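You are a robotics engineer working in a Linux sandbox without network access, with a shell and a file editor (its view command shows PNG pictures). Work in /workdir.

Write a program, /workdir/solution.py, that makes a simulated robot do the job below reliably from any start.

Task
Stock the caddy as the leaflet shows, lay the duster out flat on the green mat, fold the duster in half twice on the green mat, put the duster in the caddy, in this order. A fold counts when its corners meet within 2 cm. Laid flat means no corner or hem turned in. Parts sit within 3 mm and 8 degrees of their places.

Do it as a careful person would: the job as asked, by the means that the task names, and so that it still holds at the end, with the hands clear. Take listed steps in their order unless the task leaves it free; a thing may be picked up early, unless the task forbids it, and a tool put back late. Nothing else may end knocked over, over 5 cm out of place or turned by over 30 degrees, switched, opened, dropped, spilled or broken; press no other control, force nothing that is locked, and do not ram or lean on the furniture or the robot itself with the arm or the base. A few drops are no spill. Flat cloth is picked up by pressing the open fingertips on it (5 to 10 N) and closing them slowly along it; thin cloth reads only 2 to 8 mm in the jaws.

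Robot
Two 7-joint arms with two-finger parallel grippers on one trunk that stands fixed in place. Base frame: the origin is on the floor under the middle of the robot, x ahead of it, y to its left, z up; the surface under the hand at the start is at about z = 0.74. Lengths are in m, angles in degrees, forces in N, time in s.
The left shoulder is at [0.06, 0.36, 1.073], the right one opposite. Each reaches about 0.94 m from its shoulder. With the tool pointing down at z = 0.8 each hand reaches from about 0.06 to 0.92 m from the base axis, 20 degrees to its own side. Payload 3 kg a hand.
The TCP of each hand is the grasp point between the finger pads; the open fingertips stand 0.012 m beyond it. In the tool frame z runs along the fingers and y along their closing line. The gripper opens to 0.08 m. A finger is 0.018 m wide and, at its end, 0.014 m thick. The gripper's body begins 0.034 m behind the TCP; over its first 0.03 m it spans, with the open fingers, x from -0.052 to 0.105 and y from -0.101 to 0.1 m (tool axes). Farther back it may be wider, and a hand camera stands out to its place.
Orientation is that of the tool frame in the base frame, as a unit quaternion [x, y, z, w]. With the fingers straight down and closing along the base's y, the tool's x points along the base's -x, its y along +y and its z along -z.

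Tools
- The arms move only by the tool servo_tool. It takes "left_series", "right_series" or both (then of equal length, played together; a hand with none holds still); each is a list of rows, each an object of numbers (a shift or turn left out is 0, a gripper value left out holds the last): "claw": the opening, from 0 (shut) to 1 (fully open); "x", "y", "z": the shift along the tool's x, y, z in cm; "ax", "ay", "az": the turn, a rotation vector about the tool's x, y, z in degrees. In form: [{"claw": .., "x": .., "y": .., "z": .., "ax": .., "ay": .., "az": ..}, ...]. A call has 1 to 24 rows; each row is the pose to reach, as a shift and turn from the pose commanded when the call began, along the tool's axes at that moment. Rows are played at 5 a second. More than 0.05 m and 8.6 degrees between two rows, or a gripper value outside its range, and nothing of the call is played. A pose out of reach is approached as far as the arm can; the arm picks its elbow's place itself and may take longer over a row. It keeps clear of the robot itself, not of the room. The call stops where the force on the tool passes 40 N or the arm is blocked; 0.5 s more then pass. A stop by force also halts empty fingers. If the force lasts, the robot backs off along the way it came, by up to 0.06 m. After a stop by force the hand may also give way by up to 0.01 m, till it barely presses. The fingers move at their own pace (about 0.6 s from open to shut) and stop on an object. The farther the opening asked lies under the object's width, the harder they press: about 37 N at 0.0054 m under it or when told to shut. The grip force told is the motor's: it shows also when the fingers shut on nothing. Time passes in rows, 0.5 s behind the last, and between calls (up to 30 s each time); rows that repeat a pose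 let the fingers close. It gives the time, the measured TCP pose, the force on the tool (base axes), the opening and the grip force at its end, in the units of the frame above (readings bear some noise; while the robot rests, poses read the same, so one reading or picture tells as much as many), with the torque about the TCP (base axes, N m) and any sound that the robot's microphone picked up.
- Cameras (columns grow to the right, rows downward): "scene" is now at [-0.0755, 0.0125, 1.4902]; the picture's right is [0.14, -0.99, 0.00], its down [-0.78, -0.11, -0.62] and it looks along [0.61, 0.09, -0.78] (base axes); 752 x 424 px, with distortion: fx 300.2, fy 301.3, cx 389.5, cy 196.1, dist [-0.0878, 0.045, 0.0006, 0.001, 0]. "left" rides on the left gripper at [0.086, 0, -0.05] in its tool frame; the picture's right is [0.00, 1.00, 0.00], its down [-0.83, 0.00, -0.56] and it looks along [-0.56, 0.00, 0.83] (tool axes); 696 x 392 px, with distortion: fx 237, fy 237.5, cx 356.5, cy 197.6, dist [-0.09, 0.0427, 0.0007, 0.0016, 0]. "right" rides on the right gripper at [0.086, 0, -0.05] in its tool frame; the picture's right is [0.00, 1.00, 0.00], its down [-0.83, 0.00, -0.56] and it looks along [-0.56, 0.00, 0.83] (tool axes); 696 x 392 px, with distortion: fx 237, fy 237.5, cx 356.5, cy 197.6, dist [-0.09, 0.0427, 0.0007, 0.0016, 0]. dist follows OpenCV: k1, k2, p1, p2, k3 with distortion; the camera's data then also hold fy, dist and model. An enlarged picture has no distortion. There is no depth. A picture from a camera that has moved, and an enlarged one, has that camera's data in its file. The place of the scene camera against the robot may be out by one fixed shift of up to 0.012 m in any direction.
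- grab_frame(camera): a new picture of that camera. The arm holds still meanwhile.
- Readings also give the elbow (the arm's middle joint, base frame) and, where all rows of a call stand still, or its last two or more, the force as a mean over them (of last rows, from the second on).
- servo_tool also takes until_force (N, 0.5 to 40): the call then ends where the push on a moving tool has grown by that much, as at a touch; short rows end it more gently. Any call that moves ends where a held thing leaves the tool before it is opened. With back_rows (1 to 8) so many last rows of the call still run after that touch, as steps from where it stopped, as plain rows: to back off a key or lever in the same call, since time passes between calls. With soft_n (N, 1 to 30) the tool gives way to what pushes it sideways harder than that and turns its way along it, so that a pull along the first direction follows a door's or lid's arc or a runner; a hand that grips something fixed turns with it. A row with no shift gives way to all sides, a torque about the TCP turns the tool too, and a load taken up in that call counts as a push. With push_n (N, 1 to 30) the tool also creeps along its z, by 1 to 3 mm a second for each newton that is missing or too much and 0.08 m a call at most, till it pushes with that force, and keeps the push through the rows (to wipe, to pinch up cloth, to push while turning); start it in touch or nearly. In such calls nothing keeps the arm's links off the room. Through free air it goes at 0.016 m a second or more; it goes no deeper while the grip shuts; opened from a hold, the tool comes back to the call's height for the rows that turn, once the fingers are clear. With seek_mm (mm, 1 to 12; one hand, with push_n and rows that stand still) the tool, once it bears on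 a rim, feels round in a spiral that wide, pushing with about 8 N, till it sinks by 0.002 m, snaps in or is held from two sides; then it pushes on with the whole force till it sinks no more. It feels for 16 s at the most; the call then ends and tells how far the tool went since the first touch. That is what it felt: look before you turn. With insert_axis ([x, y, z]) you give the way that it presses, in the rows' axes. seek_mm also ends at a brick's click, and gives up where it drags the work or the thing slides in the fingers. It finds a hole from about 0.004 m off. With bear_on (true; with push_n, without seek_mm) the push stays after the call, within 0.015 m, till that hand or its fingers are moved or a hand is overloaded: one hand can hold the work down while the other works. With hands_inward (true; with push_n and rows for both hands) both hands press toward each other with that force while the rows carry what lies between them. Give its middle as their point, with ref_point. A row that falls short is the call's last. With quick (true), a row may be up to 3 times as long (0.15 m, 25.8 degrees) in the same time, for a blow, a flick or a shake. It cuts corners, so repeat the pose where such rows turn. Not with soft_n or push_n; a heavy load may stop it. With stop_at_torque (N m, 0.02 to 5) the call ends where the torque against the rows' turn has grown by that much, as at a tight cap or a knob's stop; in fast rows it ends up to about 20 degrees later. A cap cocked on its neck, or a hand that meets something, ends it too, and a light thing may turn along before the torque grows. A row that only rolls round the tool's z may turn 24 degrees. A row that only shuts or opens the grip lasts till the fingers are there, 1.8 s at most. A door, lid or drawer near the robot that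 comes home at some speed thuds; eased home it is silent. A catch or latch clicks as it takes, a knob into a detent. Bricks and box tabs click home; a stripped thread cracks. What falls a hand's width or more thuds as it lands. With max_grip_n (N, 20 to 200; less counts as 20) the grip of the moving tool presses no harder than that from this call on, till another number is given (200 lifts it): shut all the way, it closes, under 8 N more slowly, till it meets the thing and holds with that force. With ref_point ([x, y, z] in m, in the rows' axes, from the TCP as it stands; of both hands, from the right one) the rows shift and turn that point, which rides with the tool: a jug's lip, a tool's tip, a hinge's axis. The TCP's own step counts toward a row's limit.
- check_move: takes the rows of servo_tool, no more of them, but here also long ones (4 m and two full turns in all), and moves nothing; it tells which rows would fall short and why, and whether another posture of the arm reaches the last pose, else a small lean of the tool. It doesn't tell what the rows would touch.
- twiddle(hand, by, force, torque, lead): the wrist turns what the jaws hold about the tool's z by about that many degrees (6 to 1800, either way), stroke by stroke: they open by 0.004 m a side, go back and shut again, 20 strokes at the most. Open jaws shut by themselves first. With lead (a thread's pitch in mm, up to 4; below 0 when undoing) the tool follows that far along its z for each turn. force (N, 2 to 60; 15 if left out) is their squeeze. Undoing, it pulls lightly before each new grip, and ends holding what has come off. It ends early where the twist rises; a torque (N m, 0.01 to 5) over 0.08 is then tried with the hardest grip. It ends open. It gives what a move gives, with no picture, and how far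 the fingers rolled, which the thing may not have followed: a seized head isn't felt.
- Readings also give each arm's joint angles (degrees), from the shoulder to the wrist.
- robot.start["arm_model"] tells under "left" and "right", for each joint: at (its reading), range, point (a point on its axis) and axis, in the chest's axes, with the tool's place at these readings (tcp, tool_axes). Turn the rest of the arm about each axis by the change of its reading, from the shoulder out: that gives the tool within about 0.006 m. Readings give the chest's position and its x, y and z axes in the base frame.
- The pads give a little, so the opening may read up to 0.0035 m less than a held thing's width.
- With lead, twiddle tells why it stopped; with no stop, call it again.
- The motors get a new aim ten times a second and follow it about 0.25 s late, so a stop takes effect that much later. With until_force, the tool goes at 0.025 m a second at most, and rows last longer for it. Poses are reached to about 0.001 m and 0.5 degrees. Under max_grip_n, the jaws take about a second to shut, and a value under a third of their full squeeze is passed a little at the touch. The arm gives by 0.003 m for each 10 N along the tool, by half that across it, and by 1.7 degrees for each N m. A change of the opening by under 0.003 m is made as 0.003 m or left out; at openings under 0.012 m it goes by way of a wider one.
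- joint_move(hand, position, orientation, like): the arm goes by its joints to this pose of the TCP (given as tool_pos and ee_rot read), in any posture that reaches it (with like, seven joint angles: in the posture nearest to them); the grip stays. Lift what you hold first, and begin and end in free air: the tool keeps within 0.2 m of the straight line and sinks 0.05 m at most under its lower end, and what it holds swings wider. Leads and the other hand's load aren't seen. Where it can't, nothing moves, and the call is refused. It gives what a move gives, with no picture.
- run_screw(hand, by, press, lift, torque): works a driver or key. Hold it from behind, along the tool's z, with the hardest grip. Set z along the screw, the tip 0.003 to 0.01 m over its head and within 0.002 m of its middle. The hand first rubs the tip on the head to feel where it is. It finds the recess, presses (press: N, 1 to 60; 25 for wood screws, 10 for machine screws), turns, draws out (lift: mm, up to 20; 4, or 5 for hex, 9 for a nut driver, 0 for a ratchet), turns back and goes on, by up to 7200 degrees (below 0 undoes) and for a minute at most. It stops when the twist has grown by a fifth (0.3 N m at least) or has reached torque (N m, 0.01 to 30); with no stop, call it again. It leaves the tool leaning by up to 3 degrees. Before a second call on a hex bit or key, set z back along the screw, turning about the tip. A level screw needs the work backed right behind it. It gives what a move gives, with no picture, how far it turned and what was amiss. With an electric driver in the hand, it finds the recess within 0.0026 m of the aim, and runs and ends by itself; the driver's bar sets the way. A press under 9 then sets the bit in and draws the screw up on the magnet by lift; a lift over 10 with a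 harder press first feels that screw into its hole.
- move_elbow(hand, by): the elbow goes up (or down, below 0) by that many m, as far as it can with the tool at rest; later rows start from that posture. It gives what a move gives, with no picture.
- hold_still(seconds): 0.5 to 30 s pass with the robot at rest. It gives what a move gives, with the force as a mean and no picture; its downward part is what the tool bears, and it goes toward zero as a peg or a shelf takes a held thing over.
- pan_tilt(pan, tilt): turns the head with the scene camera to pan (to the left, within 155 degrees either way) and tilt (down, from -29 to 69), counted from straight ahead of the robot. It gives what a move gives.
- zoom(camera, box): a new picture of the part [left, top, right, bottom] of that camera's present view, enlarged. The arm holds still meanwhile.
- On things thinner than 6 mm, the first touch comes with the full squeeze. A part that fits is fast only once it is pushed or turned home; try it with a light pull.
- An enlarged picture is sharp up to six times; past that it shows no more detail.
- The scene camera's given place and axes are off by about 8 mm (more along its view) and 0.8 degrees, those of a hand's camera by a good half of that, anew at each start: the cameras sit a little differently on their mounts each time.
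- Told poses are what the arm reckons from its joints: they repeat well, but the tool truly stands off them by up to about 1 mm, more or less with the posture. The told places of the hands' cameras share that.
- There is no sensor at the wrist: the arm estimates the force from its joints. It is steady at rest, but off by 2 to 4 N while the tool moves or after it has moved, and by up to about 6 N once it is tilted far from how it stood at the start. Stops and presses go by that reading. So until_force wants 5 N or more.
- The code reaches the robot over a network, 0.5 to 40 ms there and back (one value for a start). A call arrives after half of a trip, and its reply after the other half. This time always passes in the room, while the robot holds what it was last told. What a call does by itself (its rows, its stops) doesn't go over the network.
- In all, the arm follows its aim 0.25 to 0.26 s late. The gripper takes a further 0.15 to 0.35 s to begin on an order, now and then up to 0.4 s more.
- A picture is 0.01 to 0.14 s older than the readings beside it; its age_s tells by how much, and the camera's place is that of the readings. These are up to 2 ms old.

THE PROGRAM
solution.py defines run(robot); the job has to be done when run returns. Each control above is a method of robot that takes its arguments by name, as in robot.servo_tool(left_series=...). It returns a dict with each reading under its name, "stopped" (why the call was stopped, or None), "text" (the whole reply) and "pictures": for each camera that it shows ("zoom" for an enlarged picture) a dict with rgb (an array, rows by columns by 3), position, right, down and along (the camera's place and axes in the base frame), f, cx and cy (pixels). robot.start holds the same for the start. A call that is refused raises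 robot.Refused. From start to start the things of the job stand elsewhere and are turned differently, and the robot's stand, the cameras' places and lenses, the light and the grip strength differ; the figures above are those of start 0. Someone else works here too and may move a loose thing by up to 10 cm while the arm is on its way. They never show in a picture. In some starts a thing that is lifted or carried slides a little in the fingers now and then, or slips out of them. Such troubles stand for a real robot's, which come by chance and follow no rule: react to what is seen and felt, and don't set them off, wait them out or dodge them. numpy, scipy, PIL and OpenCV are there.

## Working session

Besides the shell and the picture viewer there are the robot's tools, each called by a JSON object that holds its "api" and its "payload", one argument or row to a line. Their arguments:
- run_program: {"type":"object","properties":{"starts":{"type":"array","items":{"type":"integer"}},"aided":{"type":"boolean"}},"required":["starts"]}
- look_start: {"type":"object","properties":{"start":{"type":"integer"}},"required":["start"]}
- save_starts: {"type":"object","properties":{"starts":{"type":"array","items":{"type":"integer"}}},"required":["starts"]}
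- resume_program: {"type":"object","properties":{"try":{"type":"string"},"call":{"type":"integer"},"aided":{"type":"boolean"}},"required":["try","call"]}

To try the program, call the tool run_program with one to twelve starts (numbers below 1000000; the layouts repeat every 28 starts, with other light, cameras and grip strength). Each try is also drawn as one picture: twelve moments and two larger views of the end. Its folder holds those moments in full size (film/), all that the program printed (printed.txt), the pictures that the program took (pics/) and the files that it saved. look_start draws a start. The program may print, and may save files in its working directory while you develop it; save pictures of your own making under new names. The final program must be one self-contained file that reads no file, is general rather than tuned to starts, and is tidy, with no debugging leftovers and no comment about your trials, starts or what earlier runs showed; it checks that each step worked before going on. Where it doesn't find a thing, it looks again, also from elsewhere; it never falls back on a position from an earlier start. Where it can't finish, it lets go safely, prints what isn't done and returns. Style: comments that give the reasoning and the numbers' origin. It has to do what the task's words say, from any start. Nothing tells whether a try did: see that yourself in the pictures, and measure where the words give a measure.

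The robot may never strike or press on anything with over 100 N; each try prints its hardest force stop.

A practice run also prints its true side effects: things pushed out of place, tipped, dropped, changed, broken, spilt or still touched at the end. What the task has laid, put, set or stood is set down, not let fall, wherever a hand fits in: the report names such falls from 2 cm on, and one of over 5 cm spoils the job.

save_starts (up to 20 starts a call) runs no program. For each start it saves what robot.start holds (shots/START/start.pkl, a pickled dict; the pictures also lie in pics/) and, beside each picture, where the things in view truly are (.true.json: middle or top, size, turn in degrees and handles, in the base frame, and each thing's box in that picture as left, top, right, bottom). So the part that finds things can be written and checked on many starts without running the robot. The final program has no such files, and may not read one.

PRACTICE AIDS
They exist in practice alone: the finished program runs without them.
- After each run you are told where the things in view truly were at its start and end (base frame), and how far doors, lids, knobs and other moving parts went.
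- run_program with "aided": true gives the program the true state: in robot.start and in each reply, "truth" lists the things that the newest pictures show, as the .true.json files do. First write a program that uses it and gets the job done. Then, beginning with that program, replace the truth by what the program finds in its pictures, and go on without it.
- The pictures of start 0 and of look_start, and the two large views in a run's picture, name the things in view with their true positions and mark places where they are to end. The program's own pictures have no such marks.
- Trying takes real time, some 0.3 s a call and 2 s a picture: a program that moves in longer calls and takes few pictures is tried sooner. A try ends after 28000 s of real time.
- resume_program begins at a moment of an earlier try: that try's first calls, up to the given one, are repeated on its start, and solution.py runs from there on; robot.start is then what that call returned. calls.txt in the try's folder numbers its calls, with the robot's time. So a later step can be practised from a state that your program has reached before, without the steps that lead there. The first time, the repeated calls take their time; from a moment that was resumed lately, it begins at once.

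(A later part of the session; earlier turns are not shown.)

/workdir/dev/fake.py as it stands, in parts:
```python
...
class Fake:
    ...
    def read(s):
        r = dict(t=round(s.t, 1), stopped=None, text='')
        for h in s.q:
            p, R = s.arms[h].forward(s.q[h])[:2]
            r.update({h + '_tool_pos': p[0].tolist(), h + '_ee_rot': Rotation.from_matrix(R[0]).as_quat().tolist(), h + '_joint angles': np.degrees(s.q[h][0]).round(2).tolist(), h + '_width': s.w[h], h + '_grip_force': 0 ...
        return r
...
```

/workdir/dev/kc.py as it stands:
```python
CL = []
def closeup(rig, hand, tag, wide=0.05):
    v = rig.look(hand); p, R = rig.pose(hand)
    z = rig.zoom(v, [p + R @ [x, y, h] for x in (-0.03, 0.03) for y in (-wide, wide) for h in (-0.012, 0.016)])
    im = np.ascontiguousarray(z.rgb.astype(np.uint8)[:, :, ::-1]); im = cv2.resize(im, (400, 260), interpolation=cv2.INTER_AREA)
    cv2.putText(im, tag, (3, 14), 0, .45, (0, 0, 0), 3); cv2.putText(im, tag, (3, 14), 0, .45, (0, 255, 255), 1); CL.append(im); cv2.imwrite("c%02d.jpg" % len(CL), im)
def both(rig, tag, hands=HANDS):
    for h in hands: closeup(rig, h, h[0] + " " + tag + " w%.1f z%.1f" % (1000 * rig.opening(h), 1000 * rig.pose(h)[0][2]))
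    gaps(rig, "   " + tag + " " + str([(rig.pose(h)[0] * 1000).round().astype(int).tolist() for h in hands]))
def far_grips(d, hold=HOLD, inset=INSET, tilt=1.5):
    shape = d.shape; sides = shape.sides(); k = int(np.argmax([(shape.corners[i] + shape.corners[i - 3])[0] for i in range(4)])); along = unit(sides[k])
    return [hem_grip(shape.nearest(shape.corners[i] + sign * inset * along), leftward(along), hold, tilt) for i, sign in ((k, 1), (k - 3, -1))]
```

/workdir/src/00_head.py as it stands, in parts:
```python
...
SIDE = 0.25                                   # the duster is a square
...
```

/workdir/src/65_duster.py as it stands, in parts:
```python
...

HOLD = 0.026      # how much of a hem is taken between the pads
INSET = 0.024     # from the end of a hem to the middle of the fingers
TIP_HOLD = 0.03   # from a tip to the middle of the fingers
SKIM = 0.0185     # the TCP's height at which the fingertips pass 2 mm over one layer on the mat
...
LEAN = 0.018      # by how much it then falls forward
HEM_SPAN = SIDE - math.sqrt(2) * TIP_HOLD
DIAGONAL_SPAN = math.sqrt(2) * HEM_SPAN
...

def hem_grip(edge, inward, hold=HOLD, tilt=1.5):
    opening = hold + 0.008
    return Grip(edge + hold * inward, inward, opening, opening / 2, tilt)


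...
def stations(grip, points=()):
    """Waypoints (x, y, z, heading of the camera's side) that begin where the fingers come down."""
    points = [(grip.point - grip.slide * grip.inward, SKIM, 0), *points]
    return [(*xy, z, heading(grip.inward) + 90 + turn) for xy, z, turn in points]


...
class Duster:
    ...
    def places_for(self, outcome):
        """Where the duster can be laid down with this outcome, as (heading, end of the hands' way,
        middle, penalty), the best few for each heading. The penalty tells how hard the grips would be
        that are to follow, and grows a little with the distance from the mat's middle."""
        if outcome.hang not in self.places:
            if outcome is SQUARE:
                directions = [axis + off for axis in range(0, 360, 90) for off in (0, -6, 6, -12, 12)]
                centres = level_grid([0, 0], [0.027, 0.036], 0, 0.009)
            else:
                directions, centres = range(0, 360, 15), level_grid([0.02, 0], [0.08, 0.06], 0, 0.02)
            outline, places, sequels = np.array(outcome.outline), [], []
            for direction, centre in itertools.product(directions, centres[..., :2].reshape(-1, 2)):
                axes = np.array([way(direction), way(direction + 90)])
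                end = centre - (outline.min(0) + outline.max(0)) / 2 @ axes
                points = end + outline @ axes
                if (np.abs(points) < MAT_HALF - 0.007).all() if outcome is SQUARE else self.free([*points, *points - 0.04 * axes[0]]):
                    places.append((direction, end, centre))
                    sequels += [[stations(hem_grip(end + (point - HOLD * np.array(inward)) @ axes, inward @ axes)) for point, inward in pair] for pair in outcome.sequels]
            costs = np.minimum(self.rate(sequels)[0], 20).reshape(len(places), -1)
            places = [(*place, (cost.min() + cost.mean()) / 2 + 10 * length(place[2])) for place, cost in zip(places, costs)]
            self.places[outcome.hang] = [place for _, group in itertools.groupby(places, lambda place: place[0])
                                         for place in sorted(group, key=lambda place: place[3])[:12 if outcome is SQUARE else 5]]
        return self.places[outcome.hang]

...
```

```bash
cd /workdir && python3 - <<'E'
p='src/65_duster.py'; s=open(p).read()
def rep(a,b,n=1):
    global s
    assert s.count(a)>=1, a
    s=s.replace(a,b)
a=s.index('HEM_SPAN ='); b=s.index('def hem_grip(')
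s=s[:a]+'''DIAGONAL_SPAN = math.sqrt(2) * SIDE - 2 * TIP_HOLD

# How the duster lies down from one corner, from opposite ones and from both ends of a hem: how far
# it hangs, how far apart the hands are at the most, its outline, and the pairs of grips that may
# follow, each with its closing line and the places it goes to. Places count from between the hands,
# along the way of laying and across it.
Outcome = namedtuple("Outcome", "hang span outline sequels")
KITE = Outcome(0.32, 0.0, [(0.03, -0.02), (0.03, 0.02), (-0.2, 0.08), (-0.32, 0), (-0.2, -0.08)],
               [[(90, [(0, 0)]), (90, [(-DIAGONAL_SPAN, 0)])]])
TRIANGLE = Outcome(0.19, DIAGONAL_SPAN, [(0.015, -0.18), (0.015, 0.18), (-0.19, 0.03), (-0.19, -0.03)],
                   [[(0, [(0, side * DIAGONAL_SPAN / 2)]), (90, [(-0.155, 0)])] for side in (-1, 1)])
SQUARE = Outcome(SIDE - HOLD, SIDE - math.sqrt(2) * TIP_HOLD, [(x, y) for x in (HOLD, HOLD - SIDE) for y in (-SIDE / 2, SIDE / 2)],
                 [[(0, [(x, side * (SIDE / 2 - INSET)) for x in (0.015, 1.5 * HOLD - SIDE)]) for side in (-1, 1)]])


'''+s[b:]
rep('''sequels += [[stations(hem_grip(end + (point - HOLD * np.array(inward)) @ axes, inward @ axes)) for point, inward in pair] for pair in outcome.sequels]''',
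'''sequels += [[[(*(end + point @ axes), SKIM, direction + closing + 90) for point in points] for closing, points in pair] for pair in outcome.sequels]''')
rep('INSET = 0.024 ','INSET = 0.032 ')
rep('HOLD = 0.026      #','HOLD = 0.025      #')
open(p,'w').write(s)
E
printf 'inset=0.035\ninset=0.024\n' > dev/variants.txt; ./mk.sh dev/dbg.py dev/k0.py dev/kc.py dev/k9.py; python3 dev/t20.py 4 23 2 0 14 7 2>&1 | grep -v "plan 0.33" | cut -c1-150
```

```text
4
   plan 0.32 cost 0.0 (150, [0.0, 0.0], 0.0) [('right', [240.0, -33.0], -173, [-110.0, 64.0])] 2.4s
   plan 0.19 cost 0.0 (60, [0.02, -0.02], 5.7) [('left', [-113.0, 68.0], 153, [-72.0, 114.0]), ('right', [125.0, -72.0], -30, [182.0, -33.0])] 4.3s
   plan 0.225 cost 4.6 (258, [0.0, 0.009], 19.6) [('right', [-11.0, -73.0], -119, [84.0, -93.0]), ('left', [-71.0, 122.0], 129, [-119.0, -50.0])] 5.6s
   plan 0.225 cost 4.7 (258, [0.0, 0.009], 19.6) [('left', [-81.0, 135.0], 125, [-119.0, -50.0]), ('right', [121.0, 88.0], -173, [84.0, -93.0])] 3.8s
  sq True
   fold cost 14.6 [('right', [113.0, 105.0], 168, [72.0, -91.0]), ('left', [-64.0, 142.0], 168, [-107.0, -53.0])]
IndexError('list index out of range') [] [ 0.0791 -0.1182  0.12  ] [-0.124  -0.0751  0.12  ]
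23
   plan 0.32 cost 0.0 (210, [0.0, 0.0], 0.0) [('left', [246.0, -34.0], -148, [-110.0, -64.0])] 2.5s
   plan 0.19 cost 0.0 (135, [0.04, -0.04], 1.3) [('right', [-115.0, -64.0], -147, [-113.0, -95.0]), ('left', [125.0, 72.0], -150, [95.0, 113.0])] 4.6s
   plan 0.225 cost 0.2 (180, [0.027, -0.036], 9.5) [('right', [79.0, -79.0], -69, [-55.0, -140.0]), ('left', [90.0, 115.0], 45, [-55.0, 68.0])] 5.6s
   plan 0.225 cost 5.6 (78, [0.0, -0.009], 20.1) [('left', [-90.0, 54.0], 90, [-74.0, 91.0]), ('right', [-90.0, -126.0], -90, [108.0, 52.0])] 2.1s
  sq True
   fold cost 4.4 [('right', [96.0, -121.0], -102, [-100.0, -81.0]), ('left', [133.0, 55.0], 78, [-62.0, 98.0])]
   fold cost 0.1 [('right', [-38.0, 114.0], -12, [-85.0, -89.0])]
   stow [2.3]
  t 239.49999999999608 [(179.3, 'left', 0.005), (179.5, 'left', 0.015), (179.7, 'left', 0.025), (180.4, 'left', 0.009), (180.6, 'left', 0.026)]
2
   plan 0.32 cost 0.0 (210, [0.0, 0.0], 0.0) [('left', [255.0, -38.0], -108, [-110.0, -64.0])] 2.4s
   plan 0.19 cost 0.0 (150, [0.02, -0.04], 1.1) [('right', [-115.0, -64.0], -147, [-114.0, -132.0]), ('left', [125.0, 72.0], -150, [33.0, 122.0])] 3.9
   plan 0.225 cost 0.1 (186, [0.009, -0.018], 3.1) [('right', [73.0, -71.0], -29, [-62.0, -130.0]), ('left', [29.0, 129.0], 85, [-83.0, 77.0])] 5.8s
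   plan 0.225 cost 1.6 (186, [0.009, -0.018], 3.1) [('right', [134.0, -95.0], -84, [-63.0, -119.0]), ('left', [115.0, 84.0], 96, [-82.0, 66.0])] 2.2s
  sq True
   fold cost 2.7 [('left', [-117.0, 59.0], 96, [82.0, 82.0]), ('right', [-98.0, -120.0], -84, [101.0, -100.0])]
   fold cost 0.3 [('left', [59.0, 100.0], -174, [85.0, -107.0])]
   stow [2.3]
  t 246.19999999999587 [(157.0, 'left', 0.009), (157.2, 'left', 0.023), (164.9, 'left', 0.014), (165.1, 'left', 0.023), (166.0, 'left', 0.014)]
0
   plan 0.32 cost 0.0 (210, [0.0, 0.0], 0.0) [('left', [240.0, -33.0], 7, [-110.0, -64.0])] 2.5s
   plan 0.19 cost 0.0 (300, [0.0, 0.02], 0.6) [('right', [-115.0, -64.0], -147, [-92.0, -114.0]), ('left', [125.0, 72.0], 30, [162.0, 33.0])] 4.5s
   plan 0.225 cost 0.0 (0, [0.0, -0.009], 1.0) [('left', [-30.0, 73.0], 121, [82.0, 95.0]), ('right', [-92.0, -122.0], -125, [82.0, -113.0])] 5.4s
   plan 0.225 cost 0.0 (0, [0.0, -0.009], 1.0) [('left', [-117.0, 81.0], 90, [82.0, 84.0]), ('right', [-117.0, -99.0], -90, [82.0, -102.0])] 2.1s
  sq True
   fold cost 0.3 [('right', [117.0, -99.0], -90, [-83.0, -100.0]), ('left', [117.0, 81.0], 90, [-83.0, 82.0])]
   fold cost 0.1 [('left', [-63.0, 103.0], 0, [-66.0, -105.0])]
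   stow [2.3]
  t 235.29999999999637 []
14
   plan 0.32 cost 0.2 (210, [0.0, 0.0], 0.0) [('left', [240.0, -33.0], -173, [-110.0, -64.0])] 2.4s
   plan 0.19 cost 0.0 (150, [0.02, -0.02], 1.9) [('right', [-115.0, -64.0], -147, [-114.0, -112.0]), ('left', [125.0, 72.0], -150, [33.0, 142.0])] 4.2
   plan 0.225 cost 0.1 (168, [0.0, 0.009], 0.9) [('right', [73.0, -51.0], -29, [-102.0, -75.0]), ('left', [29.0, 149.0], 85, [-59.0, 128.0])] 5.5s
   plan 0.225 cost 1.1 (168, [0.0, 0.009], 0.9) [('right', [95.0, -103.0], -102, [-100.0, -65.0]), ('left', [133.0, 73.0], 78, [-61.0, 117.0])] 2.3s
  sq True
   fold cost 0.4 [('left', [-96.0, 121.0], 78, [100.0, 81.0]), ('right', [-133.0, -55.0], -102, [62.0, -98.0])]
   fold cost 0.1 [('left', [38.0, -114.0], -12, [85.0, 89.0])]
   stow [2.3]
  t 235.29999999999632 []
7
   plan 0.32 cost 0.0 (210, [0.0, 0.0], 0.0) [('left', [246.0, -34.0], -148, [-110.0, -64.0])] 2.5s
   plan 0.19 cost 0.0 (300, [0.0, 0.02], 0.7) [('right', [-115.0, -64.0], -147, [-92.0, -114.0]), ('left', [125.0, 72.0], -150, [162.0, 33.0])] 4.4s
   plan 0.225 cost 0.0 (0, [0.0, -0.009], 1.0) [('left', [-30.0, 73.0], 121, [82.0, 95.0]), ('right', [-92.0, -122.0], -125, [82.0, -113.0])] 5.6s
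   plan 0.225 cost 0.0 (0, [0.0, -0.009], 1.0) [('left', [-117.0, 81.0], 90, [82.0, 84.0]), ('right', [-117.0, -99.0], -90, [82.0, -102.0])] 2.0s
  sq True
   fold cost 0.3 [('right', [117.0, -99.0], -90, [-83.0, -100.0]), ('left', [117.0, 81.0], 90, [-83.0, 82.0])]
   fold cost 0.1 [('right', [-63.0, 103.0], 0, [-66.0, -105.0])]
   stow [2.3]
  t 237.7999999999962 []
```

```bash
cd /workdir && ls && wc -l src/*.py && cat mk.sh && cat dev/variants.txt && ls dev
```

```text
ctr
dev
layouts.txt
mk.sh
mont.py
pics
runs
shots
solution.py
src
src_bak_035
src_bak_055
start0
view
    70 src/00_head.py
    67 src/10_geometry.py
    94 src/20_camera.py
   340 src/30_arm.py
   111 src/40_table.py
   142 src/45_caddy.py
   232 src/50_parts.py
   326 src/55_stock.py
   128 src/60_outline.py
   446 src/65_duster.py
  1956 total
#!/bin/bash
# usage: mk.sh [dev files...]  -> solution.py
cd /workdir; cat src/*.py "$@" > solution.py && python3 -m pyflakes solution.py 2>/dev/null | head; python3 -c "import ast;ast.parse(open('solution.py').read())"
inset=0.035
inset=0.024
c0.py
c1.py
c2.py
cal021.pkl
cl.py
cm.py
dbg.py
e1.py
e2.py
e3.py
e4.py
e5.py
e6.py
e7.py
e8.py
e9.py
fake.py
heaps.py
k0.py
k1.py
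k10.py
k2.py
k3.py
k4.py
k5.py
k6.py
k7.py
k8.py
k9.py
kc.py
offline.py
r1.py
s1.py
s2.py
s3.py
s4.py
sum.py
t1.py
t10.py
t11.py
t12.py
t13.py
t2.py
t20.py
t21.py
t22.py
t23.py
t24.py
t25.py
t26.py
t27.py
t28.py
t29.py
t3.py
t30.py
t4.py
t40.py
t41.py
t42.py
t43.py
t44.py
t45.py
t5.py
t6.py
t7.py
t8.py
t9.py
tiles.py
variants.txt
who.py
xlib.py
zv.py
```

```bash
cd /workdir && cat src/65_duster.py
```

```text
# ---------------------------------------------------------------------- handling the duster

# The fingers close along `inward` and end at `point`. With `slide`, the outer finger starts on the
# mat and sweeps the hem up against the inner one, so that the hem stands between the pads and falls
# out flat when they open. `tilt` lowers the outer finger, so that it gets under the hem.
Grip = namedtuple("Grip", "point inward opening slide tilt", defaults=(0.0, 0.0))

HOLD = 0.025      # how much of a hem is taken between the pads
INSET = 0.032     # from the end of a hem to the middle of the fingers
TIP_HOLD = 0.03   # from a tip to the middle of the fingers
SKIM = 0.0185     # the TCP's height at which the fingertips pass 2 mm over one layer on the mat
PRESS = 0.0136    # and the one at which they press on it with 7 N, the arm giving by 2 mm
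HOVER = 0.12      # from where a hand comes straight down
LAYER = 0.002     # what each further layer adds
RAISED = 0.03     # a hem that is let go this high isn't creased by the fingertips, and falls out flat
LEAN = 0.018      # by how much it then falls forward
DIAGONAL_SPAN = math.sqrt(2) * SIDE - 2 * TIP_HOLD

# How the duster lies down from one corner, from opposite ones and from both ends of a hem: how far
# it hangs, how far apart the hands are at the most, its outline, and the pairs of grips that may
# follow, each with its closing line and the places it goes to. Places count from between the hands,
# along the way of laying and across it.
Outcome = namedtuple("Outcome", "hang span outline sequels")
KITE = Outcome(0.32, 0.0, [(0.03, -0.02), (0.03, 0.02), (-0.2, 0.08), (-0.32, 0), (-0.2, -0.08)],
               [[(90, [(0, 0)]), (90, [(-DIAGONAL_SPAN, 0)])]])
TRIANGLE = Outcome(0.19, DIAGONAL_SPAN, [(0.015, -0.18), (0.015, 0.18), (-0.19, 0.03), (-0.19, -0.03)],
                   [[(0, [(0, side * DIAGONAL_SPAN / 2)]), (90, [(-0.155, 0)])] for side in (-1, 1)])
SQUARE = Outcome(SIDE - HOLD, SIDE - math.sqrt(2) * TIP_HOLD, [(x, y) for x in (HOLD, HOLD - SIDE) for y in (-SIDE / 2, SIDE / 2)],
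                 [[(0, [(x, side * (SIDE / 2 - INSET)) for x in (0.015, 1.5 * HOLD - SIDE)]) for side in (-1, 1)]])


def hem_grip(edge, inward, hold=HOLD, tilt=1.5):
    opening = hold + 0.008
    return Grip(edge + hold * inward, inward, opening, opening / 2, tilt)


def tip_grips(tip, depth):
    """Ways of taking a tip, the best first. Creases last, so the fingers raise a ridge that runs out
    to the tip: one that ran across it would turn the corner in for good."""
    return [Grip(tip.point + (depth + abs(off) / 4000) * tip.inward, way(heading(tip.inward) + 90 + off), 0.036) for off in (0, -25, 25, -50, 50, 90)]


def hem_stroke(onward):
    """After a hem has been let go from on high, the back finger pushes it over, if it hasn't fallen, and
    then skims over it: where the jaws had doubled it, its edge stands up."""
    return [at(ahead * onward, -down) for ahead, down in ((0.026, 0), (0.032, RAISED), (0.044, RAISED), (0.051, RAISED), (0.058, RAISED))]


def closer(paths, slack):
    """The paths of two hands, brought nearer to each other by `slack`; that of one hand as it is."""
    if len(paths) == 1:
        return paths
    return {hand: [(p + slack / 2 * unit(q - p), R) for (p, R), (q, _) in zip(paths[hand], paths[other(hand)])] for hand in paths}


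def stations(grip, points=()):
    """Waypoints (x, y, z, heading of the camera's side) that begin where the fingers come down."""
    points = [(grip.point - grip.slide * grip.inward, SKIM, 0), *points]
    return [(*xy, z, heading(grip.inward) + 90 + turn) for xy, z, turn in points]


def laying(outcome, widest):
    """The hands' way from on high to where they let go: (distance before the end, height, span).

    At first they come down less steeply than the cloth is paid out, which drags its far end by some
    0.04 and so pulls it straight. Then they go more steeply, so that it is slack when they let go."""
    hang, span = outcome.hang, min(outcome.span, widest)
    return [(hang + 0.04, max(hang + 0.045, 0.31), widest), (hang + 0.04, hang + 0.03, span), (hang + 0.01, hang, span), (0.064, 0.135, span),
            (0.035, 0.07, span), (LEAN, SKIM + RAISED, span)]


class Duster:
    """Lays the duster out, folds it and puts it away, looking at it anew after every move."""

    LIMIT = 7   # the highest cost that is taken on: some 4 mm are then left to the nearest thing

    def __init__(self, rig, stocking):
        self.rig, self.stocking = rig, stocking
        self.shape, self.places = None, {}
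        self.misses = 0      # pinches in a row that have come up empty
        self.setbacks = 0    # moves in a row that were to end as a square and didn't
        self.held = None     # where the hands let go of it last
        self.folds = []      # the ways in which it has been folded
        self.rig.solids["tray"] = Solid(stocking.caddy.place([0, 0], RIM / 2), at(CADDY_HALF, RIM / 2), spin(stocking.caddy.turn))

    def look(self, expected):
        self.shape = find_duster(self.rig, self.stocking.caddy, expected)
        return self.shape

    # Choosing hands and ways.

    def rate(self, options, ignore=()):
        """The cost of each option, which has waypoints for one grip or for two, with the hands that
        suit it best; and for each of its grips that hand, its poses and its first posture."""
        rig, options, weighed = self.rig, np.array(options), {}
        count = options.shape[1]
        for hand, j, flip in itertools.product(HANDS, range(count), (0, 180)):
            paths = [[(station[:3], downward(station[3] + flip)) for station in option[j]] for option in options]
            paths = [[(at(path[0][0], HOVER), path[0][1])] + path for path in paths]
            weighed[hand, j, flip] = (paths, *rig.weigh(hand, paths, 0.04, ignore))
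        least, picks = np.full(len(options), np.inf), [None] * len(options)
        for hands, flips in itertools.product(itertools.permutations(HANDS, count), itertools.product((0, 180), repeat=count)):
            paths, costs, postures = zip(*(weighed[key] for key in zip(hands, range(count), flips)))
            if count == 2:
                gaps = arms_apart(*(rig.arms[hand].balls(q.reshape(-1, 7)) for hand, q in zip(hands, postures)))
                costs += (np.interp(gaps.reshape(len(options), -1).min(1), [-0.1, 0.008, 0.02, 0.045], [100, 5.5, 4.5, 0]),)
            cost = 0.8 * np.max(costs, 0) + 0.2 * np.sum(costs, 0)
            for i in np.flatnonzero(cost < least):
                least[i], picks[i] = cost[i], [(hand, path[i][1:], q[i, 0]) for hand, path, q in zip(hands, paths, postures)]
        return least, picks

    def free(self, points):
        """Whether cloth can lie at all of these places."""
        points = np.array([at(point, 0.01) for point in points])
        return on_table(points, 0.012).all() and all(solid.distance(points).min() > 0.01 for solid in self.rig.solids.values())

    def places_for(self, outcome):
        """Where the duster can be laid down with this outcome, as (heading, end of the hands' way,
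        middle, penalty), the best few for each heading. The penalty tells how hard the grips would be
        that are to follow, and grows a little with the distance from the mat's middle."""
        if outcome.hang not in self.places:
            if outcome is SQUARE:
                directions = [axis + off for axis in range(0, 360, 90) for off in (0, -6, 6, -12, 12)]
                centres = level_grid([0, 0], [0.027, 0.036], 0, 0.009)
            else:
                directions, centres = range(0, 360, 15), level_grid([0.02, 0], [0.08, 0.06], 0, 0.02)
            outline, places, sequels = np.array(outcome.outline), [], []
            for direction, centre in itertools.product(directions, centres[..., :2].reshape(-1, 2)):
                axes = np.array([way(direction), way(direction + 90)])
                end = centre - (outline.min(0) + outline.max(0)) / 2 @ axes
                points = end + outline @ axes
                if (np.abs(points) < MAT_HALF - 0.007).all() if outcome is SQUARE else self.free([*points, *points - 0.04 * axes[0]]):
                    places.append((direction, end, centre))
                    sequels += [[[(*(end + point @ axes), SKIM, direction + closing + 90) for point in points] for closing, points in pair] for pair in outcome.sequels]
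            costs = np.minimum(self.rate(sequels)[0], 20).reshape(len(places), -1)
            places = [(*place, (cost.min() + cost.mean()) / 2 + 10 * length(place[2])) for place, cost in zip(places, costs)]
            self.places[outcome.hang] = [place for _, group in itertools.groupby(places, lambda place: place[0])
                                         for place in sorted(group, key=lambda place: place[3])[:12 if outcome is SQUARE else 5]]
        return self.places[outcome.hang]

    def plan_lay(self, grips, outcome, widest):
        """The cost, place and hands for laying the duster down once it hangs from these grips."""
        middle, chord = np.mean([grip.point for grip in grips], 0), grips[-1].point - grips[0].point
        # On the way up two hands turn till their pads lie in line, so that the cloth leaves them without a twist.
        across = heading(grips[0].inward if outcome is KITE else chord)
        twists = [0 if outcome is KITE else wrap(across + 90 - heading(grip.inward), 180) for grip in grips]
        options, penalties, places = [], [], []
        for place, half_turn in itertools.product(self.places_for(outcome), (90, -90)):
            direction, end, _, penalty = place
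            turn = wrap(direction + half_turn - across)
            # A hem is turned over, so that what was doubled in the jaws comes to lie on top; one tip leads.
            flipped = way(direction - turn) @ (self.shape.middle - middle) > 0
            if abs(turn) < 135 and (flipped or not grips[0].slide):
                steps = [(end - before * way(direction), z, span, 1) for before, z, span in laying(outcome, widest)]
                top, height = steps[0][:2]
                steps[:0] = [(middle + (top - middle) * share, height * rise, length(chord), share) for share, rise in ((0.1, 0.4), (0.5, 0.85), (1, 1))]
                options.append([stations(grip, [(xy + side * span / 2 * way(across + share * turn), z, share * (turn + twist))
                                                for xy, z, span, share in steps]) for grip, twist, side in zip(grips, twists, (-1, 1))])
                penalties.append(penalty + 0.005 * abs(turn) + (0 if outcome is TRIANGLE else 1.5 * (flipped == (outcome is KITE))))
                places.append(place)
        if not options:
            return np.inf, None, None
        costs, picks = self.rate(options)
        i = np.argmin(costs + penalties + 100 * (costs > self.LIMIT))
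        return costs[i], places[i], picks[i]

    # Pinching and letting go.

    def has_cloth(self, hand):
        """One layer reads 1.5 mm, and empty jaws read nil."""
        return 0.0006 < self.rig.opening(hand) < 0.02

    def pinch(self, hand, grip, low):
        """Press the open fingertips on the cloth, or on a heap of it, and close them slowly."""
        rig = self.rig
        touched = rig.glide({hand: [low]}, 0.02, ease=1, until_force=8)
        p, R = rig.pose(hand)
        p, slide = p - (0.0025 if touched else SKIM - PRESS - TUNE['deep']) * UP, at(grip.slide * grip.inward, 0)
        rows = [(p, R, grip.opening)] * 3 + [(p + slide * k / 3, R, grip.opening) for k in (1, 2, 3) if grip.slide]
        rows += [(p + slide, R, grip.opening * k / 5) for k in (4, 3, 2, 1, 0, 0, 0, 0)]
        rig.play({hand: rows})
        rig.set_opening([hand], 0, 3)
        return self.has_cloth(hand)

    def take(self, grips, hands):
        """Bring the hands over their grips and pinch the duster. If it has been moved, they stay empty."""
        rig, low = self.rig, {}
        for grip, (hand, path, _) in zip(grips, hands):
            rise = (grip.opening / 2 + 0.014) * math.sin(math.radians(grip.tilt))
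            if (np.abs(path[0][0][:2]) > MAT_HALF + 0.01).any():
                rise -= MAT_TOP
            low[hand] = path[0][0] + rise * UP, spin(-grip.tilt, at(leftward(grip.inward), 0)) @ path[0][1]
        # Each hand comes in by itself, well apart from the other; the last stretch they go together.
        middle = np.mean([p for p, _ in low.values()], 0)
        for grip, (hand, _, posture) in list(zip(grips, hands)) * 2:
            goal = at(low[hand][0] + (0.04 * unit(low[hand][0] - middle) if len(grips) == 2 else 0), HOVER), low[hand][1]
            if not rig.reached(hand, goal, 0.03):
                rig.travel(hand, goal, posture, opening=grip.opening, alone=len(grips) == 1)
                if len(grips) == 2:
                    rig.straighten(hand, 0.3)
        rig.glide({hand: [(p + 0.065 * UP, R)] for hand, (p, R) in low.items()}, 0.15)
        if not all(rig.reached(hand, (p + 0.065 * UP, R)) for hand, (p, R) in low.items()):
            self.misses += 1
            return False
        rig.glide({hand: [(p + 0.015 * UP, R)] for hand, (p, R) in low.items()}, 0.1, ease=1)
        if all(self.pinch(hand, grip, low[hand]) for hand, grip in zip(low, grips)) and all(map(self.has_cloth, low)):
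            self.misses = 0
            return True
        self.misses += 1
        self.let_go(low)
        return False

    def let_go(self, hands, stroke=(), opening=0.04):
        """Open, make the stroke (a list of shifts) as far as there is room for it, and rise."""
        rig = self.rig
        rig.set_opening(hands, opening)
        paths = {hand: [(p + shift, R) for shift in (np.zeros(3), *stroke)] for hand in hands for p, R in [rig.pose(hand)]}
        costs = np.max([rig.weigh(hand, [[pose] for pose in path], opening, ["tray"], rig.joints(hand))[0] for hand, path in paths.items()], 0)
        count = np.cumprod(costs <= max(self.LIMIT, costs[0])).sum()
        paths = {hand: path[:count] + [(path[count - 1][0] + 0.03 * UP, path[0][1])] for hand, path in paths.items()}
        rig.glide(paths, 0.06, ease=1)
        rig.glide({hand: [(at(path[-1][0], max(path[-1][0][2] + 0.01, HOVER)), path[0][1])] for hand, path in paths.items()}, 0.15)

    def carry(self, paths, speed, **options):
        """Go along the paths for as long as both hands have the duster. A bunched pinch settles
        thinner under the load, which the robot takes for a loss."""
        rig, hand = self.rig, next(iter(paths))
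        while "left the tool" in (rig.glide(paths, speed, **options) or "") and all(map(self.has_cloth, paths)):
            distances = [length(p - rig.pose(hand)[0]) for p, _ in paths[hand]]
            first = min(int(np.argmin(distances)) + 1, len(distances) - 1)
            paths = {each: path[first:] for each, path in paths.items()}
        return all(map(self.has_cloth, paths))

    def put_back(self, hands):
        """A hand has lost the duster: the other one sets its part down where it took it."""
        lows = {hand: [path[1], path[0]] for hand, path, _ in hands}
        if any(map(self.has_cloth, lows)):
            self.rig.glide(lows, 0.1)
        self.let_go(lows)

    # Laying it out.

    def lay(self, choices, outcome, widest=0.0):
        """Lift the duster by the first of these sets of grips that comes easily, draw them apart
        till it is taut, and lay it down in one drawn-out move. False if the arms can't do that."""
        rig = self.rig
        costs = self.rate([[stations(grip) for grip in grips] for grips in choices])[0]
        best = np.argmin(costs + 3 * np.linspace(0, 1, len(costs)) ** 0.5 + 100 * (costs > self.LIMIT))
        if costs[best] > self.LIMIT:
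            return False
        cost, place, hands = self.plan_lay(choices[best], outcome, widest)
        if cost > self.LIMIT:
            return False
        if not self.take(choices[best], hands):
            self.look(self.shape.middle)
            return True

        def stretch(first, last, slack=0.0):
            return closer({hand: path[first:last] for hand, path, _ in hands}, slack)

        if not self.carry(stretch(1, 4), 0.15, ease=4, rest=4) and rig.pose(hands[0][0])[0][2] < 0.15:
            self.put_back(hands)
            self.look(self.shape.middle)
            return True
        slack = 0.0
        if len(hands) == 2:
            rig.glide(stretch(3, 5), 0.012, ease=1, until_force=5)
            slack = max(0.0, min(outcome.span, widest) - length(rig.pose("left")[0] - rig.pose("right")[0]))
        self.carry(stretch(5, None, slack), 0.11, ease=3)
        self.held = np.array([rig.pose(hand)[0][:2] for hand, _, _ in hands])
        self.let_go([hand for hand, _, _ in hands], hem_stroke(way(place[0]))[:None if choices[best][0].slide else 1])
        self.look(place[2])
        return True

    def hem_grips(self, k, hold=HOLD):
        """A grip near each end of a side."""
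        shape, along = self.shape, unit(self.shape.sides[k])
        return [hem_grip(shape.nearest(shape.corners[i] + sign * TUNE["inset"] * along), leftward(along), hold) for i, sign in ((k, 1), (k - 3, -1))]

    def lay_by_hem(self):
        """Lay a duster that lies nearly open down anew, from its soundest hem."""
        shape = self.shape
        doubts = np.abs(shape.lengths - SIDE) + shape.shortfalls + np.roll(shape.shortfalls, -1)
        if self.held is not None:
            doubts -= 0.3 * np.linalg.norm(shape.middles - self.held.mean(0), axis=1)
        hold = HOLD + 0.003 * (self.misses % 2)
        return any(self.lay([self.hem_grips(k, hold)], SQUARE, SIDE - 2 * TUNE["inset"] + 0.006) for k in np.argsort(doubts))

    def smooth(self, k):
        """Stroke a corner that curls in outwards, along the diagonal and just over the cloth."""
        rig, corner, outward = self.rig, self.shape.corners[k], unit(self.shape.corners[k] - self.shape.middle)
        ends = [(corner - 0.05 * outward, SKIM + 0.08), (corner - 0.05 * outward, SKIM - 0.0005), (corner + 0.008 * outward, SKIM - 0.0005)]
        costs, picks = self.rate([[[(*xy, z, heading(outward) + side) for xy, z in ends]] for side in (90, 60, 120, 30, 150, 0)])
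        best = np.argmin(costs + 0.3 * np.arange(len(costs)))
        (hand, path, posture), = picks[best]
        if costs[best] < self.LIMIT and rig.travel(hand, path[0], posture, opening=0.002):
            rig.glide({hand: [(path[1][0] + 0.012 * UP, path[1][1])]}, 0.15)
            rig.glide({hand: path[1:]}, 0.04, ease=1)
            rig.glide({hand: [(at(path[2][0], HOVER), path[2][1])]}, 0.15)

    def spread(self):
        """One move towards laying the duster flat.

        However it is held, its lowest point is a corner, and that is laid down first. Hung from a
        corner it lies down as a kite; drawn taut between the kite's ends, as a triangle; and drawn
        taut between the triangle's apex and one of its ends, which are the ends of a hem, as a square."""
        if self.shape.area > 0.75 * SIDE ** 2 and self.misses < 4 and self.lay_by_hem():
            return
        tips, extra = self.shape.tips(self.held), 0.006 * (self.misses % 2)
        moves = [(0.1 * (0.5 + tip.chance), [tip], KITE) for tip in tips]
        for a, b in itertools.combinations(tips, 2):
            apart = length(a.point - b.point)
            if apart > SIDE + 0.015:
                moves.append((0.25 * (a.chance * b.chance + max(a.chance, b.chance)), [a, b], TRIANGLE))
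            elif apart > 0.16:
                moves.append((a.chance * b.chance * min(1, (apart / 0.21) ** 2), [a, b], SQUARE))
        # The two corners at a triangle's apex may be pinched together time after time: then start afresh.
        moves.sort(key=lambda move: -move[0] - (self.setbacks >= 2 and move[2] is KITE))
        for _, chosen, outcome in moves[self.misses // 2:]:
            ways = sorted(itertools.product(range(6), repeat=len(chosen)), key=sum)
            grips = [tip_grips(tip, (TUNE["tipS"] if outcome is SQUARE else TUNE["tipK"]) + extra) for tip in chosen]
            if self.lay([[options[i] for options, i in zip(grips, picked)] for picked in ways], outcome, 0.0 if outcome is KITE else DIAGONAL_SPAN + 0.015):
                if not self.misses:
                    self.setbacks = self.setbacks + 1 if outcome is SQUARE and self.shape.area < 0.75 * SIDE ** 2 else 0
                return
        raise Unfinished("the duster lies out of reach")

    def lies_open(self):
        """With its thickness, the flat duster shows 5 mm larger than it is, and so 4 % in area. A hem
        that stands on edge takes 10 mm or more off that."""
        shape = self.shape
        return shape.area > 0.99 * SIDE ** 2 and shape.lengths.min() > SIDE - 0.007 and (np.abs(shape.outline) < MAT_HALF).all()

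    def lay_flat(self):
        """A corner that only curls up stays within 9 mm of where the hems meet; one that is turned in doesn't."""
        for _ in range(TUNE["moves"]):
            if self.lies_open() and self.shape.shortfalls.max() > 0.009:
                for k in np.flatnonzero(self.shape.shortfalls > 0.009):
                    self.smooth(k)
                self.look(self.shape.middle)
            if self.lies_open() and self.shape.shortfalls.max() < 0.009:
                return
            self.spread()
        raise Unfinished("the duster won't lie flat")

    # Folding it.

    def plan_fold(self, choices, arch):
        """Each choice is a list of grips with where each is to end, the stroke from there, and a penalty."""
        options = [[stations(grip, [(grip.point + (goal - grip.point) * share, z, 0) for share, z in arch]) for grip, goal in moves]
                   for moves, _, _ in choices]
        costs, picks = self.rate(options)
        i = np.argmin(costs + [penalty for _, _, penalty in choices] + 100 * (costs > self.LIMIT))
        return costs[i], choices[i], picks[i]

    def fold(self, choices, arch):
        """Make the fold that comes easiest. False if the duster has only been pinched in vain or put back."""
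        cost, (moves, stroke, _), hands = self.plan_fold(choices, arch)
        if cost > self.LIMIT:
            return False
        done = self.take([grip for grip, _ in moves], hands)
        if done and self.carry({hand: path[1:] for hand, path, _ in hands}, 0.1, ease=4):
            self.let_go([hand for hand, _, _ in hands], stroke, 0.04 if len(hands) == 2 else 0.03)
            self.folds.append(moves[0][0].inward)
        elif done:
            self.put_back(hands)
            done = False
        self.look(self.shape.middle)
        return done

    def fold_first(self):
        """Both hands carry one hem over onto the one across from it."""
        shape, choices = self.shape, []
        for k in range(4):
            along = -unit(shape.sides[k - 2])
            onward = leftward(along)
            grips, middle = self.hem_grips(k, TUNE["hold1"]), shape.middles[k - 2] - (TUNE["hold1"] + LEAN - TUNE["over1"]) * onward
            half = length(grips[1].point - grips[0].point) / 2 + 0.0015
            penalty = 3 * abs(onward[1]) + 20 * (onward[1] > 0.7) + (0 if self.held is None else TUNE["same"] * length(shape.middles[k] - self.held.mean(0)))
            choices.append(([(grip, middle + sign * half * along) for grip, sign in zip(grips, (-1, 1))], hem_stroke(onward), penalty))
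        # An arch a third as high as it is long keeps the carried half slack, so the other stays put.
        low = SKIM + LAYER + RAISED
        return self.fold(choices, [(0.06, 0.035), (0.3, 0.075), (0.5, 0.085), (0.75, 0.075), (0.95, low + 0.01), (1, low)])

    def fold_second(self):
        """One hand carries a short edge, both layers of it, over onto the other. It stays low, so that
        the ends of the edge rest on the lower half and don't hang down and turn in."""
        shape, choices, hold = self.shape, [], TUNE["hold2"]
        hems = shape.facing(self.folds[0])
        for k in ((hems + 1) % 4, (hems + 3) % 4):
            start, end = (shape.middles[i] + TUNE["bias2"] * self.folds[0] for i in (k, k - 2))
            inward, onward = leftward(unit(shape.sides[k])), unit(end - start)
            goal = end - (hold - TUNE["over2"]) * onward + TUNE["aim2"] * self.folds[0]
            stroke = [share * at(TUNE["stroke2"] * onward + TUNE["aside2"] * self.folds[0], TUNE["up2"]) for share in (0.5, 0.75, 1)]
            choices.append(([(hem_grip(shape.nearest(start), inward, hold, TUNE["tilt2"]), goal)], stroke, 2 * inward[1]))
        top = TUNE["top2"]
        return self.fold(choices, [(0.06, 0.033), (0.3, top), (0.5, top), (0.7, top - 0.003), (0.94, 0.033), (1, SKIM + 3 * LAYER)])

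    def iron(self):
        """Set the shut fingertips on the middle of the carried edge and spread them to its ends."""
        rig, shape = self.rig, self.shape
        k = shape.facing(self.folds[-1])
        point = shape.middles[k] + 0.014 * leftward(unit(shape.sides[k]))
        costs, picks = self.rate([[[(*point, z, heading(shape.sides[k]) + 90) for z in (0.11, 0.04, TUNE["iron"])]]])
        (hand, path, posture), = picks[0]
        if costs[0] < self.LIMIT and rig.travel(hand, path[0], posture, opening=0.002):
            rig.glide({hand: [path[1]]}, 0.15)
            rig.glide({hand: [path[2]]}, 0.03, ease=1)
            rig.play({hand: [(*path[2], opening) for opening in np.minimum(np.arange(1, 12) * 0.01, FULL_OPENING)]})
            rig.glide({hand: [path[1], path[0]]}, 0.1)
        self.look(shape.middle)

    # Putting it away.

    def stow(self):
        """Take the folded duster by the middle of its last fold and draw it over the rim into the tray.

        It stays low and trails behind the hand, so that all its layers keep their places."""
        rig, shape, caddy, hold = self.rig, self.shape, self.stocking.caddy, TUNE["hold3"]
        k = shape.facing(-self.folds[int(self.folds[1][1] < self.folds[0][1] + 0.3)])
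        inward = leftward(unit(shape.sides[k]))
        grip = hem_grip(shape.nearest(shape.middles[k] + TUNE["aside3"] * self.folds[0]), inward, hold, TUNE["tilt3"])
        onward, low, top = way(caddy.turn + 90), SKIM + FELT - MAT_TOP + 3 * LAYER, TUNE["top3"]
        end = caddy.place(caddy.TRAY_MIDDLE, 0)[:2] + (SIDE / 4 - hold + 0.008) * onward
        # A Bezier curve that leaves the way the fold faces and meets the rim squarely.
        knots = np.array([grip.point, grip.point - 0.06 * inward, end - 0.2 * onward, end - 0.13 * onward])
        steps = [(grip.point - 0.004 * inward, 0.032, 0)]
        for t in (0.2, 0.4, 0.6, 0.8, 1):
            lead = [(1 - t) ** 2, 2 * t * (1 - t), t * t] @ np.diff(knots, axis=0)
            xy = [(1 - t) ** 3, 3 * t * (1 - t) ** 2, 3 * t * t * (1 - t), t ** 3] @ knots
            steps.append((xy, top if (end - xy) @ onward < 0.24 else 0.038, wrap(heading(lead) - heading(-inward))))
        steps += [(end + beyond * onward, z, steps[-1][2]) for beyond, z in ((-0.09, top - 0.005), (-0.03, low + 0.008), (0, low))]
        costs, picks = self.rate([[stations(grip, steps)]], ["tray"])
        if costs[0] > self.LIMIT:
            raise Unfinished("the hands can't get into the tray")
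        (hand, path, _), = picks[0]
        if self.take([grip], picks[0]):
            self.carry({hand: path[1:]}, 0.07, ease=4)
            self.let_go([hand])
        self.look(rig.pose(hand)[0][:2])


TUNE = dict(moves=12, hold1=0.024, inset=0.035, tipS=0.026, tipK=0.035, same=30, deep=0.0, open=0.03, over1=0.0, up1=0.0, far=1, hold2=0.034, bias2=0.0, tilt2=1.5, over2=0.005, stroke2=0.045, up2=0.003, top2=0.04, aim2=0.004, aside2=0.012, iron=0.0225,
            hold3=0.026, aside3=0.0, tilt3=1.5, top3=0.055, stroke3=0.0, up3=0.004, open3=0.03)
```

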